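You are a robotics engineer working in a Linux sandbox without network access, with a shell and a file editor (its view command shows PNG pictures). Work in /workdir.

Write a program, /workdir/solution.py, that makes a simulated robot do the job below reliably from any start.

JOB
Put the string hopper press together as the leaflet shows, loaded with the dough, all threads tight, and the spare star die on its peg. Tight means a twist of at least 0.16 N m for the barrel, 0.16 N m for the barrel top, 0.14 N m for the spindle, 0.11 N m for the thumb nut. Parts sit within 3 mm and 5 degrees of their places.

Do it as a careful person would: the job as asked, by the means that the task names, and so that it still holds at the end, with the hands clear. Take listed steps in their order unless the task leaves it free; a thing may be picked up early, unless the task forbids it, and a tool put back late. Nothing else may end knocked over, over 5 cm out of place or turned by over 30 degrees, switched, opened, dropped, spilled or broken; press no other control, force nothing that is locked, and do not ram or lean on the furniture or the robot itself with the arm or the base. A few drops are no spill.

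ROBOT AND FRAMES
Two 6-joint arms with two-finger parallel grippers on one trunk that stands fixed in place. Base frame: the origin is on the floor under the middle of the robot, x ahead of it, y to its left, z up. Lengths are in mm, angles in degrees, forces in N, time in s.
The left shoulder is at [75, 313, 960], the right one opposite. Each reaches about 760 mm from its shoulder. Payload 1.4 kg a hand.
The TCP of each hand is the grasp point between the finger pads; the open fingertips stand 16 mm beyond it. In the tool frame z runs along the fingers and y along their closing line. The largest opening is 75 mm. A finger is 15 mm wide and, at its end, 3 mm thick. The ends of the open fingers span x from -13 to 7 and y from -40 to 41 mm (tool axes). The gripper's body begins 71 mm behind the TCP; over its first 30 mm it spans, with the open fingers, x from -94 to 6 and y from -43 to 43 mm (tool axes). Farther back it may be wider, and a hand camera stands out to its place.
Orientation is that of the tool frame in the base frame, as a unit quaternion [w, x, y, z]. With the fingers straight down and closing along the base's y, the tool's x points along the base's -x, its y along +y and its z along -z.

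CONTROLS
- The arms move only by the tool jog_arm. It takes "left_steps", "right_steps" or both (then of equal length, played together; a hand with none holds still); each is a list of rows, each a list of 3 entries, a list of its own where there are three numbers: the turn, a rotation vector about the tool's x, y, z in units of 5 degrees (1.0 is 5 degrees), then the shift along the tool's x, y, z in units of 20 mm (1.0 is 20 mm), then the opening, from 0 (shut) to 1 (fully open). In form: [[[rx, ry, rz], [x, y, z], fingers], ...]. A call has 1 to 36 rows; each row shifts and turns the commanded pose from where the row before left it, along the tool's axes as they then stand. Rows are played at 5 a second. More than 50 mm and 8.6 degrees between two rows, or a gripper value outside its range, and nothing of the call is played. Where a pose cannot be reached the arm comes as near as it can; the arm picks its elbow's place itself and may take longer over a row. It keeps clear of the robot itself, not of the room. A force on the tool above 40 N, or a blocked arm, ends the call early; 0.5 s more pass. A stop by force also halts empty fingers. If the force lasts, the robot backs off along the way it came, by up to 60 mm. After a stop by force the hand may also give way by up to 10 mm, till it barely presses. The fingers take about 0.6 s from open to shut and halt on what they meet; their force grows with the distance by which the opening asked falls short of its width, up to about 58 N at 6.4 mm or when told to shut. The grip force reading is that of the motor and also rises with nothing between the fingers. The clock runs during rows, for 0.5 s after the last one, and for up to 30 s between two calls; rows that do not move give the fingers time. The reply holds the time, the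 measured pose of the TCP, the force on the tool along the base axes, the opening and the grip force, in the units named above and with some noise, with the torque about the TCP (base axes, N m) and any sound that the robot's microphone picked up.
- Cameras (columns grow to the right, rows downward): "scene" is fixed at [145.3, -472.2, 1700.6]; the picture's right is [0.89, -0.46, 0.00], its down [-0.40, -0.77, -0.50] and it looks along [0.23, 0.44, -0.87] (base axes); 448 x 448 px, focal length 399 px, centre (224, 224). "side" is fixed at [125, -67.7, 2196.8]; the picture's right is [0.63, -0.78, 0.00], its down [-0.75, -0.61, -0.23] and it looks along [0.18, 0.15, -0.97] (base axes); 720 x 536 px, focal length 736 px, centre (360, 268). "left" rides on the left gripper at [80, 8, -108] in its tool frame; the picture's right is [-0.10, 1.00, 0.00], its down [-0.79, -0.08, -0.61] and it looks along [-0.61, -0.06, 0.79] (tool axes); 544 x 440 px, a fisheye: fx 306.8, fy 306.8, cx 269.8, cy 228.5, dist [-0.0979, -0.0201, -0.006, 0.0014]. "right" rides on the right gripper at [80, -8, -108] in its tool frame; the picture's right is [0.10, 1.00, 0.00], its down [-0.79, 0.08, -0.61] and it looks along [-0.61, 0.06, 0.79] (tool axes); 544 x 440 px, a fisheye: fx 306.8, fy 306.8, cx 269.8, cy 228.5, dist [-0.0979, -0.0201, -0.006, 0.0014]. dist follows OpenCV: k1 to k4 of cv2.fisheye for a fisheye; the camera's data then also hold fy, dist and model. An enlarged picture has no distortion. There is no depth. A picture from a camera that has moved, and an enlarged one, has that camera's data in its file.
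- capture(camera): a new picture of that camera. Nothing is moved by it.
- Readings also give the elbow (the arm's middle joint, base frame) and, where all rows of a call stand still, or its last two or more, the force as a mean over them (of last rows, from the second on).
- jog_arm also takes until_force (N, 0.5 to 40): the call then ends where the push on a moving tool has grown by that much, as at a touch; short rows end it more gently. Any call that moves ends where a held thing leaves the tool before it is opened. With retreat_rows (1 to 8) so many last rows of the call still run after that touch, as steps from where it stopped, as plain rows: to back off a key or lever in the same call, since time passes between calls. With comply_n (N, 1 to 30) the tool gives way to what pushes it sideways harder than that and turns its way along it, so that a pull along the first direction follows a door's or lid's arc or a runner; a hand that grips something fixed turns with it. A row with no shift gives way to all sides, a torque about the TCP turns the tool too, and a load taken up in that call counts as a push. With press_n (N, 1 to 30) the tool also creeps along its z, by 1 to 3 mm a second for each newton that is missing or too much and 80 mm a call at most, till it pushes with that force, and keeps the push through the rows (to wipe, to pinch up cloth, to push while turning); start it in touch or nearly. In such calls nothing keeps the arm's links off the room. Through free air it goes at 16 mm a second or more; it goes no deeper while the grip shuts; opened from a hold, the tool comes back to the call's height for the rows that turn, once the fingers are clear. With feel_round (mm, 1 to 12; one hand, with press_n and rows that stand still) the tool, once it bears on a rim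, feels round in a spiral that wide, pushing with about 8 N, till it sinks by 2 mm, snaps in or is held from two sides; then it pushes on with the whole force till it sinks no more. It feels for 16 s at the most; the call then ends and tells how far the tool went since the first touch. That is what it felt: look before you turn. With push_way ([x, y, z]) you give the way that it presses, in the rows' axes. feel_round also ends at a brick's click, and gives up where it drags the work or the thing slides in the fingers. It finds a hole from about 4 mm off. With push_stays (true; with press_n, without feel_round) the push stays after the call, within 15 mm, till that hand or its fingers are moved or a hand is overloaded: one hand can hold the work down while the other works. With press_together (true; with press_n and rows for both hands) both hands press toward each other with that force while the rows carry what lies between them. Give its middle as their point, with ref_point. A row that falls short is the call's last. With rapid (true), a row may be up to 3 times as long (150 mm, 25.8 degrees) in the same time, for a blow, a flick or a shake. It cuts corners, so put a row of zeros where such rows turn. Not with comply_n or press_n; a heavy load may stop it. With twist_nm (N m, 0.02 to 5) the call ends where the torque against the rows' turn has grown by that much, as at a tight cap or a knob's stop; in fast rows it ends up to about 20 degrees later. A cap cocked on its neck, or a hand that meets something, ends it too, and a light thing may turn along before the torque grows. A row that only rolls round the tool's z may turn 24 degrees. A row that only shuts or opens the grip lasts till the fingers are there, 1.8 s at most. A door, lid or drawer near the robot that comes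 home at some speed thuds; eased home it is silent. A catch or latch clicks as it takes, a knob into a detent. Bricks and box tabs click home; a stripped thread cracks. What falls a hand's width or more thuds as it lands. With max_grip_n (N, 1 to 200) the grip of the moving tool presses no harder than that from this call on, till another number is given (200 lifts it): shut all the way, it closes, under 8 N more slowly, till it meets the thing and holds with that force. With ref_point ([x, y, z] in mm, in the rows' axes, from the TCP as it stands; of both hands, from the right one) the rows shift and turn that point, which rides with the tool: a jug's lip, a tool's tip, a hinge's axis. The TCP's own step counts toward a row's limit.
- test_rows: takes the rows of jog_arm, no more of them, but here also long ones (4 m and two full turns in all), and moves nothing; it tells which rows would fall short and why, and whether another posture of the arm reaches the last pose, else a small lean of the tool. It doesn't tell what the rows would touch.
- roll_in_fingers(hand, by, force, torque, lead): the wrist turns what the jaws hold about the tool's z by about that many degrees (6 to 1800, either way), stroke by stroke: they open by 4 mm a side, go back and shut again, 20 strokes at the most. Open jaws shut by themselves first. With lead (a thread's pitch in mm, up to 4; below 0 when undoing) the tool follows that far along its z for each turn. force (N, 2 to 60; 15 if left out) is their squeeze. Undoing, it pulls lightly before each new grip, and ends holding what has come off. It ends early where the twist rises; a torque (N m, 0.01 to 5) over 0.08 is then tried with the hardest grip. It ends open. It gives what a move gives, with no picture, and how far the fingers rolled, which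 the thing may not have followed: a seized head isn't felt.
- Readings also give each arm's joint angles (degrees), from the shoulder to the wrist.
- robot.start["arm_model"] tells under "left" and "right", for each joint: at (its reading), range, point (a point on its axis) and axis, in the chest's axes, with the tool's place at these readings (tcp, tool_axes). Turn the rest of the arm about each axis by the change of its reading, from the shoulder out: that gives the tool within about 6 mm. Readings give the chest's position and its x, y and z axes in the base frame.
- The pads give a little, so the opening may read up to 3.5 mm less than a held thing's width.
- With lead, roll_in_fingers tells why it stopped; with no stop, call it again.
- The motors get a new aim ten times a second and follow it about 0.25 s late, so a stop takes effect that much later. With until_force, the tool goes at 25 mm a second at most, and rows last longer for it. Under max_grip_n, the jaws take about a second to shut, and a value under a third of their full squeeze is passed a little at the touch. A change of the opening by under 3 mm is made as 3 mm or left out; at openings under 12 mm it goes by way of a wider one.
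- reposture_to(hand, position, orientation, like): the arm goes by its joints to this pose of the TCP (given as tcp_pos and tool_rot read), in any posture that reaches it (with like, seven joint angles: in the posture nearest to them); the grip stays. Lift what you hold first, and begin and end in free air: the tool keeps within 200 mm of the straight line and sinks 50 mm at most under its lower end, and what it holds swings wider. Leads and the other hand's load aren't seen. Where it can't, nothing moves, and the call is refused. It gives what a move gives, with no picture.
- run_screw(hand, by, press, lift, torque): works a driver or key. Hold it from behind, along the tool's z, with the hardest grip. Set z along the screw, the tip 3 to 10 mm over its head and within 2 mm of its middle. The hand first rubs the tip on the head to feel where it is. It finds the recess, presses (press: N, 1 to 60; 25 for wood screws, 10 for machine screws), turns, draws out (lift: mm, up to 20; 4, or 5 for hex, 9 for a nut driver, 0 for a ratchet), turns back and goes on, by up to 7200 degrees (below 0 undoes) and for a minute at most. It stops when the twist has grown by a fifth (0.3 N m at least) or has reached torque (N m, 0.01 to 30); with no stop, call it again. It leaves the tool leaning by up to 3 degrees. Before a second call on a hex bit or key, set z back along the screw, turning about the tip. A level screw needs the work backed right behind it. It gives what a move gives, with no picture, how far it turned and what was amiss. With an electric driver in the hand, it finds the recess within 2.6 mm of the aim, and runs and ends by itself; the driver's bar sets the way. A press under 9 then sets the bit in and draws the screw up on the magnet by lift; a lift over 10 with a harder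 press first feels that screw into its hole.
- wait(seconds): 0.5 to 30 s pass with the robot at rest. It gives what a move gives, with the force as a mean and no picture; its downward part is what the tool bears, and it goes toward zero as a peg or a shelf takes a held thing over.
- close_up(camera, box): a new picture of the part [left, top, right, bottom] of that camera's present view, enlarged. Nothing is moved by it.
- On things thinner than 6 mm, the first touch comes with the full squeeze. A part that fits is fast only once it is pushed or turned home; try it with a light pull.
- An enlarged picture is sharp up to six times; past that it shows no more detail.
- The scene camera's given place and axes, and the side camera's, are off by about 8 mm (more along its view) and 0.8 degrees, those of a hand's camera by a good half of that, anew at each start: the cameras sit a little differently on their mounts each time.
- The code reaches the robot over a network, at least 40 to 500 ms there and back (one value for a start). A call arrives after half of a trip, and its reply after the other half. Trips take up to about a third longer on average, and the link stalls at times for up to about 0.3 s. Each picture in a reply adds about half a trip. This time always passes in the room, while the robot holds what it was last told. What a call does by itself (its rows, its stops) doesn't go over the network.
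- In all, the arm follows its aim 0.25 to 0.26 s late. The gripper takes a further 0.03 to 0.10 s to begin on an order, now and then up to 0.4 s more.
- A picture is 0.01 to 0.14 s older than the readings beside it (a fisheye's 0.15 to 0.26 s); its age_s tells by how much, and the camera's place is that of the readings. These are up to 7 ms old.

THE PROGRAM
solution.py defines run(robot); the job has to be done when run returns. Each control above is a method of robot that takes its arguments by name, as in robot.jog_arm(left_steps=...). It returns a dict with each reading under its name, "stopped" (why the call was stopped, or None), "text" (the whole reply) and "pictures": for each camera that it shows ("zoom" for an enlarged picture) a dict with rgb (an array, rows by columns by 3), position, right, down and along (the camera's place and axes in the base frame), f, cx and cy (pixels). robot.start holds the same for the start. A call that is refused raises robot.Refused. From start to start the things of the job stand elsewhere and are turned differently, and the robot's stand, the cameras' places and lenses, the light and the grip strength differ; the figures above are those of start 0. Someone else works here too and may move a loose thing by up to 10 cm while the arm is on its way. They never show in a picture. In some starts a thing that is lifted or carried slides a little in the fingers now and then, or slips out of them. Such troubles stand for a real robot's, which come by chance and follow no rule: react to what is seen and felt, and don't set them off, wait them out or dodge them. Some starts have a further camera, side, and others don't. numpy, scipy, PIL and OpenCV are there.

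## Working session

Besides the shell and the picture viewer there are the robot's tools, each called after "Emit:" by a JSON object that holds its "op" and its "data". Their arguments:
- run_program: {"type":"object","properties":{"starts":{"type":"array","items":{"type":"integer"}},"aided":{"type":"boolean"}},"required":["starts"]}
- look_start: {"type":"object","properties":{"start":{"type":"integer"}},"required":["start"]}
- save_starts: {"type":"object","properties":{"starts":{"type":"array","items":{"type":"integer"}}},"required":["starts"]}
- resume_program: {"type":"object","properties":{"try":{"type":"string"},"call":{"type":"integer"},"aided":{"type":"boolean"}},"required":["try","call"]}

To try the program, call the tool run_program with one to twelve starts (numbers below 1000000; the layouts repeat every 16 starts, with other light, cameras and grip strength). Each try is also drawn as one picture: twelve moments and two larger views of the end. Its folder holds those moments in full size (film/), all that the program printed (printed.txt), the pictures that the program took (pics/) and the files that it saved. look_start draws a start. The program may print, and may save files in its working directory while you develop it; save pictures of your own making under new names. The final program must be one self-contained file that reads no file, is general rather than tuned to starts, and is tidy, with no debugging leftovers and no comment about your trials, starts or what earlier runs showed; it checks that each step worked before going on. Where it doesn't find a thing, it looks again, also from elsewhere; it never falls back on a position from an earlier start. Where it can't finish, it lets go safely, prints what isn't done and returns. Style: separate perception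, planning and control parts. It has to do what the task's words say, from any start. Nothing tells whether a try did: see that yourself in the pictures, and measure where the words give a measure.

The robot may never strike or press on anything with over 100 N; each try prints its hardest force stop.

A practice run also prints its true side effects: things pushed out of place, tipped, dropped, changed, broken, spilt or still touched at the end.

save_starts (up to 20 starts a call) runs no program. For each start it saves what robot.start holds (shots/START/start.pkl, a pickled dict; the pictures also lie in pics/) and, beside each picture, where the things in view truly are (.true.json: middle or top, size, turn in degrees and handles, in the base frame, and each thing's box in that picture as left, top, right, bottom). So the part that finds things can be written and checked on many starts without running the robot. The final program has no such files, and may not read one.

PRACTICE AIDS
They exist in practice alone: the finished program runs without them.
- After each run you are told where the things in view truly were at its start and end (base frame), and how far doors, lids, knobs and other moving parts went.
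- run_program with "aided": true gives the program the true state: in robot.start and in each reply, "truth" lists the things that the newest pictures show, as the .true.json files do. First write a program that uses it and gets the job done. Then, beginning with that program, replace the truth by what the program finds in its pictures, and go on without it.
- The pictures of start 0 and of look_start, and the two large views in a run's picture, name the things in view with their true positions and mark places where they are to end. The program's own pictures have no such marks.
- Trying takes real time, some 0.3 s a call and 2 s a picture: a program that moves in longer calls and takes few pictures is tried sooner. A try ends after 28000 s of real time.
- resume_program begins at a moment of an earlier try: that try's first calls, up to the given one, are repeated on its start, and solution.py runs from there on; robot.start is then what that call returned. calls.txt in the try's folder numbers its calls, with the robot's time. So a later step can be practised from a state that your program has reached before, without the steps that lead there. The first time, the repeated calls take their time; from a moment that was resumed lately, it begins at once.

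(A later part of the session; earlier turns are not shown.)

Emit:
{"op": "run_program", "data": {"starts": [113,115,130,132,133,134,135,136,137,138,139,128], "aided": true}}

```text
start 113: the program ran to its end; ended at 136 s after 72 calls; force stops 0; side effects: none; picture: runs/080_start113/film.png
truly, at the start (base frame, mm): press stand middle [513.0, 50.0, 761.0], turned -79.0 degrees; brass die middle [312.0, 243.0, 735.0], turned -87.0 degrees; star die middle [307.0, 348.0, 735.0], turned -87.0 degrees; dough roll middle [386.0, 327.0, 751.0], turned -103.0 degrees; piston middle [303.0, -156.0, 736.0], turned -88.0 degrees; cross handle middle [380.0, -203.0, 731.0], turned -88.0 degrees; barrel middle [457.0, -150.0, 765.0], turned -88.0 degrees; barrel top middle [432.0, 233.0, 742.0], turned 72.0 degrees; spindle middle [462.0, -255.0, 769.0], turned -88.0 degrees; thumb nut middle [307.0, -261.0, 736.0], turned -88.0 degrees; parts tray middle [380.0, -213.0, 733.0], turned -88.0 degrees; parts tray middle [374.0, 306.0, 727.0], turned -87.0 degrees; leaflet middle [720.0, 109.0, 853.0], turned -92.0 degrees
truly, at the end (base frame, mm): press stand middle [513.0, 50.0, 761.0], turned -79.0 degrees; brass die middle [312.0, 243.0, 735.0], turned -87.0 degrees; star die middle [307.0, 348.0, 735.0], turned -87.0 degrees; dough roll middle [386.0, 327.0, 751.0], turned -103.0 degrees; piston middle [303.0, -156.0, 736.0], turned -88.0 degrees; cross handle middle [380.0, -203.0, 731.0], turned -88.0 degrees; barrel middle [457.0, -150.0, 765.0], turned -88.0 degrees; barrel top middle [432.0, 233.0, 742.0], turned 72.0 degrees; spindle middle [462.0, -255.0, 769.0], turned -88.0 degrees; thumb nut middle [307.0, -261.0, 736.0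], turned -88.0 degrees; parts tray middle [374.0, 306.0, 727.0], turned -87.0 degrees; parts tray middle [380.0, -213.0, 733.0], turned -88.0 degrees; yellow t-shirt middle [432.0, 650.0, 742.0], its own corners (two of the hem, then the upper outer ends) [[381.0, 627.0, 723.0], [436.0, 656.0, 722.0], [465.0, 588.0, 721.0], [388.0, 765.0, 721.0]], the middle of its top edge [478.0, 685.0, 722.0], 22% lying open; leaflet middle [720.0, 109.0, 853.0], turned -92.0 degrees
ok

start 115: the program ran to its end; ended at 142 s after 89 calls; force stops 0; side effects: none; picture: runs/080_start115/film.png
truly, at the start (base frame, mm): press stand middle [533.0, 50.0, 761.0], turned -33.0 degrees; brass die middle [496.0, 263.0, 735.0], turned -86.0 degrees; star die middle [488.0, 367.0, 735.0], turned -86.0 degrees; dough roll middle [564.0, 280.0, 751.0], turned -79.0 degrees; piston middle [434.0, -164.0, 736.0], turned -88.0 degrees; cross handle middle [511.0, -210.0, 731.0], turned -88.0 degrees; barrel middle [589.0, -157.0, 765.0], turned -88.0 degrees; barrel top middle [652.0, 296.0, 742.0], turned -42.0 degrees; spindle middle [594.0, -262.0, 769.0], turned -88.0 degrees; thumb nut middle [439.0, -269.0, 736.0], turned -88.0 degrees; yellow t-shirt middle [582.0, 650.0, 742.0], its own corners (two of the hem, then the upper outer ends) [[531.0, 626.0, 723.0], [586.0, 656.0, 722.0], [615.0, 588.0, 721.0], [538.0, 765.0, 721.0]], the middle of its top edge [628.0, 685.0, 722.0], 22% lying open; parts tray middle [556.0, 328.0, 727.0], turned -86.0 degrees
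truly, at the end (base frame, mm): press stand middle [533.0, 50.0, 761.0], turned -33.0 degrees; brass die middle [496.0, 263.0, 735.0], turned -86.0 degrees; star die middle [488.0, 367.0, 735.0], turned -86.0 degrees; dough roll middle [564.0, 280.0, 751.0], turned -79.0 degrees; piston middle [434.0, -164.0, 736.0], turned -88.0 degrees; cross handle middle [511.0, -210.0, 731.0], turned -88.0 degrees; barrel middle [589.0, -157.0, 765.0], turned -88.0 degrees; barrel top middle [652.0, 296.0, 742.0], turned -42.0 degrees; spindle middle [594.0, -262.0, 769.0], turned -88.0 degrees; thumb nut middle [439.0, -269.0, 736.0], turned -88.0 degrees; parts tray middle [512.0, -220.0, 733.0], turned -88.0 degrees; parts tray middle [556.0, 328.0, 727.0], turned -86.0 degrees; yellow t-shirt middle [582.0, 650.0, 742.0], its own corners (two of the hem, then the upper outer ends) [[531.0, 626.0, 723.0], [586.0, 656.0, 722.0], [615.0, 588.0, 721.0], [538.0, 765.0, 721.0]], the middle of its top edge [628.0, 685.0, 722.0], 22% lying open
ok

start 130: the program ran to its end; ended at 127 s after 80 calls; force stops 0; side effects: none; picture: runs/080_start130/film.png
truly, at the start (base frame, mm): press stand middle [490.0, 51.0, 761.0], turned 75.0 degrees; brass die middle [410.0, 252.0, 735.0], turned -91.0 degrees; star die middle [411.0, 357.0, 735.0], turned -91.0 degrees; dough roll middle [603.0, 370.0, 751.0], turned 15.0 degrees; piston middle [386.0, -156.0, 736.0], turned -92.0 degrees; cross handle middle [459.0, -208.0, 731.0], turned -92.0 degrees; barrel middle [541.0, -160.0, 765.0], turned -92.0 degrees; barrel top middle [563.0, 277.0, 742.0], turned 123.0 degrees; spindle middle [538.0, -265.0, 769.0], turned -92.0 degrees; thumb nut middle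 [383.0, -260.0, 736.0], turned -92.0 degrees; parts tray middle [459.0, -218.0, 733.0], turned -92.0 degrees; parts tray middle [476.0, 311.0, 727.0], turned -91.0 degrees
truly, at the end (base frame, mm): press stand middle [490.0, 51.0, 761.0], turned 75.0 degrees; brass die middle [410.0, 252.0, 735.0], turned -91.0 degrees; star die middle [411.0, 357.0, 735.0], turned -91.0 degrees; dough roll middle [603.0, 370.0, 751.0], turned 15.0 degrees; piston middle [386.0, -156.0, 736.0], turned -92.0 degrees; cross handle middle [459.0, -208.0, 731.0], turned -92.0 degrees; barrel middle [541.0, -160.0, 765.0], turned -92.0 degrees; barrel top middle [563.0, 277.0, 742.0], turned 123.0 degrees; spindle middle [538.0, -265.0, 769.0], turned -92.0 degrees; thumb nut middle [383.0, -260.0, 736.0], turned -92.0 degrees; parts tray middle [476.0, 311.0, 727.0], turned -91.0 degrees; parts tray middle [459.0, -218.0, 733.0], turned -92.0 degrees; yellow t-shirt middle [532.0, 650.0, 742.0], its own corners (two of the hem, then the upper outer ends) [[481.0, 626.0, 723.0], [536.0, 656.0, 722.0], [565.0, 588.0, 721.0], [488.0, 765.0, 721.0]], the middle of its top edge [578.0, 685.0, 722.0], 22% lying open; leaflet middle [816.0, -27.0, 853.0], turned -88.0 degrees
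ok

start 132: the program ran to its end; ended at 140 s after 75 calls; force stops 0; side effects: none; picture: runs/080_start132/film.png
truly, at the start (base frame, mm): press stand middle [437.0, 146.0, 761.0], turned 25.0 degrees; brass die middle [367.0, 351.0, 735.0], turned -89.0 degrees; star die middle [366.0, 456.0, 735.0], turned -89.0 degrees; dough roll middle [430.0, 410.0, 751.0], turned -108.0 degrees; piston middle [365.0, -53.0, 736.0], turned -90.0 degrees; cross handle middle [440.0, -104.0, 731.0], turned -90.0 degrees; barrel middle [520.0, -54.0, 765.0], turned -90.0 degrees; barrel top middle [526.0, 357.0, 742.0], turned -63.0 degrees; spindle middle [519.0, -159.0, 769.0], turned -90.0 degrees; thumb nut middle [364.0, -158.0, 736.0], turned -90.0 degrees; parts tray middle [440.0, -114.0, 733.0], turned -90.0 degrees; parts tray middle [431.0, 412.0, 727.0], turned -89.0 degrees
truly, at the end (base frame, mm): press stand middle [437.0, 146.0, 761.0], turned 25.0 degrees; brass die middle [367.0, 351.0, 735.0], turned -89.0 degrees; star die middle [366.0, 456.0, 735.0], turned -89.0 degrees; dough roll middle [430.0, 410.0, 751.0], turned -108.0 degrees; piston middle [365.0, -53.0, 736.0], turned -90.0 degrees; cross handle middle [440.0, -104.0, 731.0], turned -90.0 degrees; barrel middle [520.0, -54.0, 765.0], turned -90.0 degrees; barrel top middle [526.0, 357.0, 742.0], turned -63.0 degrees; spindle middle [519.0, -159.0, 769.0], turned -90.0 degrees; thumb nut middle [364.0, -158.0, 736.0], turned -90.0 degrees; parts tray middle [431.0, 412.0, 727.0], turned -89.0 degrees; parts tray middle [440.0, -114.0, 733.0], turned -90.0 degrees; leaflet middle [771.0, 58.0, 853.0], turned -98.0 degrees; yellow t-shirt middle [482.0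, 750.0, 742.0], its own corners (two of the hem, then the upper outer ends) [[431.0, 727.0, 723.0], [486.0, 756.0, 722.0], [514.0, 688.0, 721.0], [438.0, 865.0, 721.0]], the middle of its top edge [527.0, 785.0, 722.0], 22% lying open
ok

start 133: the program ran to its end; ended at 124 s after 78 calls; force stops 0; side effects: none; picture: runs/080_start133/film.png
truly, at the start (base frame, mm): press stand middle [537.0, -7.0, 761.0], turned -98.0 degrees; brass die middle [412.0, 218.0, 735.0], turned -96.0 degrees; star die middle [422.0, 322.0, 735.0], turned -96.0 degrees; dough roll middle [499.0, 330.0, 751.0], turned -174.0 degrees; piston middle [385.0, -200.0, 736.0], turned -89.0 degrees; cross handle middle [461.0, -248.0, 731.0], turned -89.0 degrees; barrel middle [539.0, -196.0, 765.0], turned -89.0 degrees; barrel top middle [482.0, 238.0, 742.0], turned -94.0 degrees; spindle middle [542.0, -301.0, 769.0], turned -89.0 degrees; thumb nut middle [387.0, -305.0, 736.0], turned -89.0 degrees; parts tray middle [482.0, 271.0, 727.0], turned -96.0 degrees; parts tray middle [461.0, -258.0, 733.0], turned -89.0 degrees
truly, at the end (base frame, mm): press stand middle [537.0, -7.0, 761.0], turned -98.0 degrees; brass die middle [412.0, 218.0, 735.0], turned -96.0 degrees; star die middle [422.0, 322.0, 735.0], turned -96.0 degrees; dough roll middle [499.0, 330.0, 751.0], turned -174.0 degrees; piston middle [385.0, -200.0, 736.0], turned -89.0 degrees; cross handle middle [461.0, -248.0, 731.0], turned -89.0 degrees; barrel middle [539.0, -196.0, 765.0], turned -89.0 degrees; barrel top middle [482.0, 238.0, 742.0], turned -94.0 degrees; spindle middle [542.0, -301.0, 769.0], turned -89.0 degrees; thumb nut middle [387.0, -305.0, 736.0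], turned -89.0 degrees; parts tray middle [461.0, -258.0, 733.0], turned -89.0 degrees; parts tray middle [482.0, 271.0, 727.0], turned -96.0 degrees; yellow t-shirt middle [532.0, 600.0, 742.0], its own corners (two of the hem, then the upper outer ends) [[481.0, 576.0, 723.0], [536.0, 606.0, 722.0], [565.0, 538.0, 721.0], [488.0, 715.0, 721.0]], the middle of its top edge [578.0, 635.0, 722.0], 22% lying open
ok

start 134: the program ran to its end; ended at 127 s after 77 calls; force stops 0; side effects: none; picture: runs/080_start134/film.png
truly, at the start (base frame, mm): press stand middle [500.0, 110.0, 761.0], turned 93.0 degrees; brass die middle [412.0, 320.0, 735.0], turned -89.0 degrees; star die middle [411.0, 425.0, 735.0], turned -89.0 degrees; dough roll middle [561.0, 414.0, 751.0], turned -116.0 degrees; piston middle [393.0, -106.0, 736.0], turned -88.0 degrees; cross handle middle [469.0, -153.0, 731.0], turned -88.0 degrees; barrel middle [547.0, -101.0, 765.0], turned -88.0 degrees; barrel top middle [514.0, 323.0, 742.0], turned -18.0 degrees; spindle middle [550.0, -206.0, 769.0], turned -88.0 degrees; thumb nut middle [395.0, -211.0, 736.0], turned -88.0 degrees; parts tray middle [469.0, -163.0, 733.0], turned -88.0 degrees; parts tray middle [477.0, 381.0, 727.0], turned -89.0 degrees
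truly, at the end (base frame, mm): press stand middle [500.0, 110.0, 761.0], turned 93.0 degrees; brass die middle [412.0, 320.0, 735.0], turned -89.0 degrees; star die middle [411.0, 425.0, 735.0], turned -89.0 degrees; dough roll middle [561.0, 414.0, 751.0], turned -116.0 degrees; piston middle [393.0, -106.0, 736.0], turned -88.0 degrees; cross handle middle [469.0, -153.0, 731.0], turned -88.0 degrees; barrel middle [547.0, -101.0, 765.0], turned -88.0 degrees; barrel top middle [514.0, 323.0, 742.0], turned -18.0 degrees; spindle middle [550.0, -206.0, 769.0], turned -88.0 degrees; thumb nut middle [395.0, -211.0, 736.0], turned -88.0 degrees; parts tray middle [477.0, 381.0, 727.0], turned -89.0 degrees; parts tray middle [469.0, -163.0, 733.0], turned -88.0 degrees; yellow t-shirt middle [532.0, 700.0, 742.0], its own corners (two of the hem, then the upper outer ends) [[481.0, 676.0, 723.0], [536.0, 706.0, 722.0], [565.0, 638.0, 721.0], [488.0, 815.0, 721.0]], the middle of its top edge [578.0, 735.0, 722.0], 22% lying open
ok

start 135: the program ran to its end; ended at 117 s after 75 calls; force stops 0; side effects: none; picture: runs/080_start135/film.png
truly, at the start (base frame, mm): press stand middle [548.0, -3.0, 761.0], turned 130.0 degrees; brass die middle [441.0, 221.0, 735.0], turned -94.0 degrees; star die middle [449.0, 326.0, 735.0], turned -94.0 degrees; dough roll middle [569.0, 316.0, 751.0], turned -94.0 degrees; piston middle [403.0, -216.0, 736.0], turned -89.0 degrees; cross handle middle [479.0, -264.0, 731.0], turned -89.0 degrees; barrel middle [558.0, -213.0, 765.0], turned -89.0 degrees; barrel top middle [588.0, 246.0, 742.0], turned -8.0 degrees; spindle middle [560.0, -318.0, 769.0], turned -89.0 degrees; thumb nut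 middle [405.0, -321.0, 736.0], turned -89.0 degrees; parts tray middle [479.0, -274.0, 733.0], turned -89.0 degrees; parts tray middle [511.0, 276.0, 727.0], turned -94.0 degrees
truly, at the end (base frame, mm): press stand middle [548.0, -3.0, 761.0], turned 130.0 degrees; brass die middle [441.0, 221.0, 735.0], turned -94.0 degrees; star die middle [449.0, 326.0, 735.0], turned -94.0 degrees; dough roll middle [569.0, 316.0, 751.0], turned -94.0 degrees; piston middle [403.0, -216.0, 736.0], turned -89.0 degrees; cross handle middle [479.0, -264.0, 731.0], turned -89.0 degrees; barrel middle [558.0, -213.0, 765.0], turned -89.0 degrees; barrel top middle [588.0, 246.0, 742.0], turned -8.0 degrees; spindle middle [560.0, -318.0, 769.0], turned -89.0 degrees; thumb nut middle [405.0, -321.0, 736.0], turned -89.0 degrees; parts tray middle [511.0, 276.0, 727.0], turned -94.0 degrees; parts tray middle [479.0, -274.0, 733.0], turned -89.0 degrees; yellow t-shirt middle [532.0, 600.0, 742.0], its own corners (two of the hem, then the upper outer ends) [[481.0, 576.0, 723.0], [536.0, 606.0, 722.0], [565.0, 538.0, 721.0], [488.0, 715.0, 721.0]], the middle of its top edge [578.0, 635.0, 722.0], 22% lying open
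ok

start 136: the program ran to its end; ended at 147 s after 85 calls; force stops 0; side effects: none; picture: runs/080_start136/film.png
truly, at the start (base frame, mm): press stand middle [573.0, 78.0, 761.0], turned 6.0 degrees; brass die middle [424.0, 261.0, 735.0], turned -87.0 degrees; star die middle [419.0, 366.0, 735.0], turned -87.0 degrees; dough roll middle [609.0, 389.0, 751.0], turned -113.0 degrees; piston middle [403.0, -140.0, 736.0], turned -96.0 degrees; cross handle middle [473.0, -198.0, 731.0], turned -96.0 degrees; barrel middle [558.0, -156.0, 765.0], turned -96.0 degrees; barrel top middle [518.0, 359.0, 742.0], turned 180.0 degrees; spindle middle [547.0, -260.0, 769.0], turned -96.0 degrees; thumb nut middle [393.0, -245.0, 736.0], turned -96.0 degrees; parts tray middle [472.0, -208.0, 733.0], turned -96.0 degrees; parts tray middle [486.0, 325.0, 727.0], turned -87.0 degrees; yellow t-shirt middle [532.0, 650.0, 742.0], its own corners (two of the hem, then the upper outer ends) [[481.0, 626.0, 723.0], [536.0, 656.0, 722.0], [565.0, 588.0, 721.0], [488.0, 765.0, 721.0]], the middle of its top edge [578.0, 685.0, 722.0], 22% lying open
truly, at the end (base frame, mm): press stand middle [573.0, 78.0, 761.0], turned 6.0 degrees; brass die middle [424.0, 261.0, 735.0], turned -87.0 degrees; star die middle [419.0, 366.0, 735.0], turned -87.0 degrees; dough roll middle [609.0, 389.0, 751.0], turned -113.0 degrees; piston middle [403.0, -140.0, 736.0], turned -96.0 degrees; cross handle middle [473.0, -198.0, 731.0], turned -96.0 degrees; barrel middle [558.0, -156.0, 765.0], turned -96.0 degrees; barrel top middle [518.0, 359.0, 742.0], turned 180.0 degrees; spindle middle [547.0, -260.0, 769.0], turned -96.0 degrees; thumb nut middle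 [393.0, -245.0, 736.0], turned -96.0 degrees; parts tray middle [486.0, 325.0, 727.0], turned -87.0 degrees; parts tray middle [472.0, -208.0, 733.0], turned -96.0 degrees; yellow t-shirt middle [532.0, 650.0, 742.0], its own corners (two of the hem, then the upper outer ends) [[481.0, 626.0, 723.0], [536.0, 656.0, 722.0], [565.0, 588.0, 721.0], [488.0, 765.0, 721.0]], the middle of its top edge [578.0, 685.0, 722.0], 22% lying open
ok

start 137: the program ran to its end; ended at 138 s after 74 calls; force stops 0; side effects: none; picture: runs/080_start137/film.png
truly, at the start (base frame, mm): press stand middle [520.0, 152.0, 761.0], turned -103.0 degrees; brass die middle [368.0, 375.0, 735.0], turned -85.0 degrees; star die middle [359.0, 480.0, 735.0], turned -85.0 degrees; dough roll middle [496.0, 452.0, 751.0], turned 43.0 degrees; piston middle [335.0, -73.0, 736.0], turned -81.0 degrees; cross handle middle [417.0, -111.0, 731.0], turned -81.0 degrees; barrel middle [489.0, -49.0, 765.0], turned -81.0 degrees; barrel top middle [457.0, 348.0, 742.0], turned -107.0 degrees; spindle middle [504.0, -153.0, 769.0], turned -81.0 degrees; thumb nut middle [351.0, -176.0, 736.0], turned -81.0 degrees; parts tray middle [418.0, -121.0, 733.0], turned -81.0 degrees; parts tray middle [427.0, 441.0, 727.0], turned -85.0 degrees
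truly, at the end (base frame, mm): press stand middle [520.0, 152.0, 761.0], turned -103.0 degrees; brass die middle [368.0, 375.0, 735.0], turned -85.0 degrees; star die middle [359.0, 480.0, 735.0], turned -85.0 degrees; dough roll middle [496.0, 452.0, 751.0], turned 43.0 degrees; piston middle [335.0, -73.0, 736.0], turned -81.0 degrees; cross handle middle [417.0, -111.0, 731.0], turned -81.0 degrees; barrel middle [489.0, -49.0, 765.0], turned -81.0 degrees; barrel top middle [457.0, 348.0, 742.0], turned -107.0 degrees; spindle middle [504.0, -153.0, 769.0], turned -81.0 degrees; thumb nut middle [351.0, -176.0, 736.0], turned -81.0 degrees; parts tray middle [427.0, 441.0, 727.0], turned -85.0 degrees; parts tray middle [418.0, -121.0, 733.0], turned -81.0 degrees
ok

start 138: the program ran to its end; ended at 119 s after 75 calls; force stops 0; side effects: none; picture: runs/080_start138/film.png
truly, at the start (base frame, mm): press stand middle [582.0, -41.0, 761.0], turned -111.0 degrees; brass die middle [415.0, 155.0, 735.0], turned -90.0 degrees; star die middle [415.0, 260.0, 735.0], turned -90.0 degrees; dough roll middle [555.0, 287.0, 751.0], turned -38.0 degrees; piston middle [400.0, -246.0, 736.0], turned -88.0 degrees; cross handle middle [477.0, -293.0, 731.0], turned -88.0 degrees; barrel middle [555.0, -240.0, 765.0], turned -88.0 degrees; barrel top middle [590.0, 141.0, 742.0], turned 56.0 degrees; spindle middle [559.0, -345.0, 769.0], turned -88.0 degrees; thumb nut middle [404.0, -351.0, 736.0], turned -88.0 degrees; parts tray middle [477.0, -303.0, 733.0], turned -88.0 degrees; yellow t-shirt middle [532.0, 550.0, 742.0], its own corners (two of the hem, then the upper outer ends) [[481.0, 526.0, 723.0], [536.0, 556.0, 722.0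], [565.0, 488.0, 721.0], [488.0, 665.0, 721.0]], the middle of its top edge [577.0, 585.0, 722.0], 22% lying open; parts tray middle [480.0, 215.0, 727.0], turned -90.0 degrees
truly, at the end (base frame, mm): press stand middle [582.0, -41.0, 761.0], turned -111.0 degrees; brass die middle [415.0, 155.0, 735.0], turned -90.0 degrees; star die middle [415.0, 260.0, 735.0], turned -90.0 degrees; dough roll middle [555.0, 287.0, 751.0], turned -38.0 degrees; piston middle [400.0, -246.0, 736.0], turned -88.0 degrees; cross handle middle [477.0, -293.0, 731.0], turned -88.0 degrees; barrel middle [555.0, -240.0, 765.0], turned -88.0 degrees; barrel top middle [590.0, 141.0, 742.0], turned 56.0 degrees; spindle middle [559.0, -345.0, 769.0], turned -88.0 degrees; thumb nut middle [404.0, -351.0, 736.0], turned -88.0 degrees; parts tray middle [477.0, -303.0, 733.0], turned -88.0 degrees; yellow t-shirt middle [532.0, 550.0, 742.0], its own corners (two of the hem, then the upper outer ends) [[481.0, 526.0, 723.0], [536.0, 556.0, 722.0], [565.0, 488.0, 721.0], [488.0, 665.0, 721.0]], the middle of its top edge [577.0, 585.0, 722.0], 22% lying open; parts tray middle [480.0, 215.0, 727.0], turned -90.0 degrees
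ok

start 139: the program ran to its end; ended at 124 s after 86 calls; force stops 0; side effects: none; picture: runs/080_start139/film.png
truly, at the start (base frame, mm): press stand middle [514.0, 171.0, 761.0], turned 19.0 degrees; brass die middle [415.0, 355.0, 735.0], turned -90.0 degrees; star die middle [415.0, 460.0, 735.0], turned -90.0 degrees; dough roll middle [536.0, 488.0, 751.0], turned 91.0 degrees; piston middle [410.0, -51.0, 736.0], turned -89.0 degrees; cross handle middle [487.0, -99.0, 731.0], turned -89.0 degrees; barrel middle [565.0, -47.0, 765.0], turned -89.0 degrees; barrel top middle [530.0, 384.0, 742.0], turned -80.0 degrees; spindle middle [568.0, -152.0, 769.0], turned -89.0 degrees; thumb nut middle [413.0, -156.0, 736.0], turned -89.0 degrees; parts tray middle [480.0, 415.0, 727.0], turned -90.0 degrees
truly, at the end (base frame, mm): press stand middle [514.0, 171.0, 761.0], turned 19.0 degrees; brass die middle [415.0, 355.0, 735.0], turned -90.0 degrees; star die middle [415.0, 460.0, 735.0], turned -90.0 degrees; dough roll middle [536.0, 488.0, 751.0], turned 91.0 degrees; piston middle [410.0, -51.0, 736.0], turned -89.0 degrees; cross handle middle [487.0, -99.0, 731.0], turned -89.0 degrees; barrel middle [565.0, -47.0, 765.0], turned -89.0 degrees; barrel top middle [530.0, 384.0, 742.0], turned -80.0 degrees; spindle middle [568.0, -152.0, 769.0], turned -89.0 degrees; thumb nut middle [413.0, -156.0, 736.0], turned -89.0 degrees; parts tray middle [480.0, 415.0, 727.0], turned -90.0 degrees; parts tray middle [487.0, -109.0, 733.0], turned -89.0 degrees
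ok

start 128: the program ran to its end; ended at 130 s after 80 calls; force stops 0; side effects: none; picture: runs/080_start128/film.png
truly, at the start (base frame, mm): press stand middle [520.0, 114.0, 761.0], turned 172.0 degrees; brass die middle [444.0, 320.0, 735.0], turned -93.0 degrees; star die middle [449.0, 424.0, 735.0], turned -93.0 degrees; dough roll middle [569.0, 418.0, 751.0], turned -93.0 degrees; piston middle [403.0, -112.0, 736.0], turned -83.0 degrees; cross handle middle [483.0, -152.0, 731.0], turned -83.0 degrees; barrel middle [556.0, -93.0, 765.0], turned -83.0 degrees; barrel top middle [590.0, 335.0, 742.0], turned -64.0 degrees; spindle middle [569.0, -197.0, 769.0], turned -83.0 degrees; thumb nut middle [416.0, -216.0, 736.0], turned -83.0 degrees; parts tray middle [512.0, 376.0, 727.0], turned -93.0 degrees; parts tray middle [484.0, -162.0, 733.0], turned -83.0 degrees
truly, at the end (base frame, mm): press stand middle [520.0, 114.0, 761.0], turned 172.0 degrees; brass die middle [444.0, 320.0, 735.0], turned -93.0 degrees; star die middle [449.0, 424.0, 735.0], turned -93.0 degrees; dough roll middle [569.0, 418.0, 751.0], turned -93.0 degrees; piston middle [403.0, -112.0, 736.0], turned -83.0 degrees; cross handle middle [483.0, -152.0, 731.0], turned -83.0 degrees; barrel middle [556.0, -93.0, 765.0], turned -83.0 degrees; barrel top middle [590.0, 335.0, 742.0], turned -64.0 degrees; spindle middle [569.0, -197.0, 769.0], turned -83.0 degrees; thumb nut middle [416.0, -216.0, 736.0], turned -83.0 degrees; parts tray middle [512.0, 376.0, 727.0], turned -93.0 degrees; parts tray middle [484.0, -162.0, 733.0], turned -83.0 degrees; yellow t-shirt middle [532.0, 700.0, 742.0], its own corners (two of the hem, then the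 upper outer ends) [[481.0, 676.0, 723.0], [536.0, 706.0, 722.0], [565.0, 638.0, 721.0], [488.0, 815.0, 721.0]], the middle of its top edge [578.0, 735.0, 722.0], 22% lying open
ok
```

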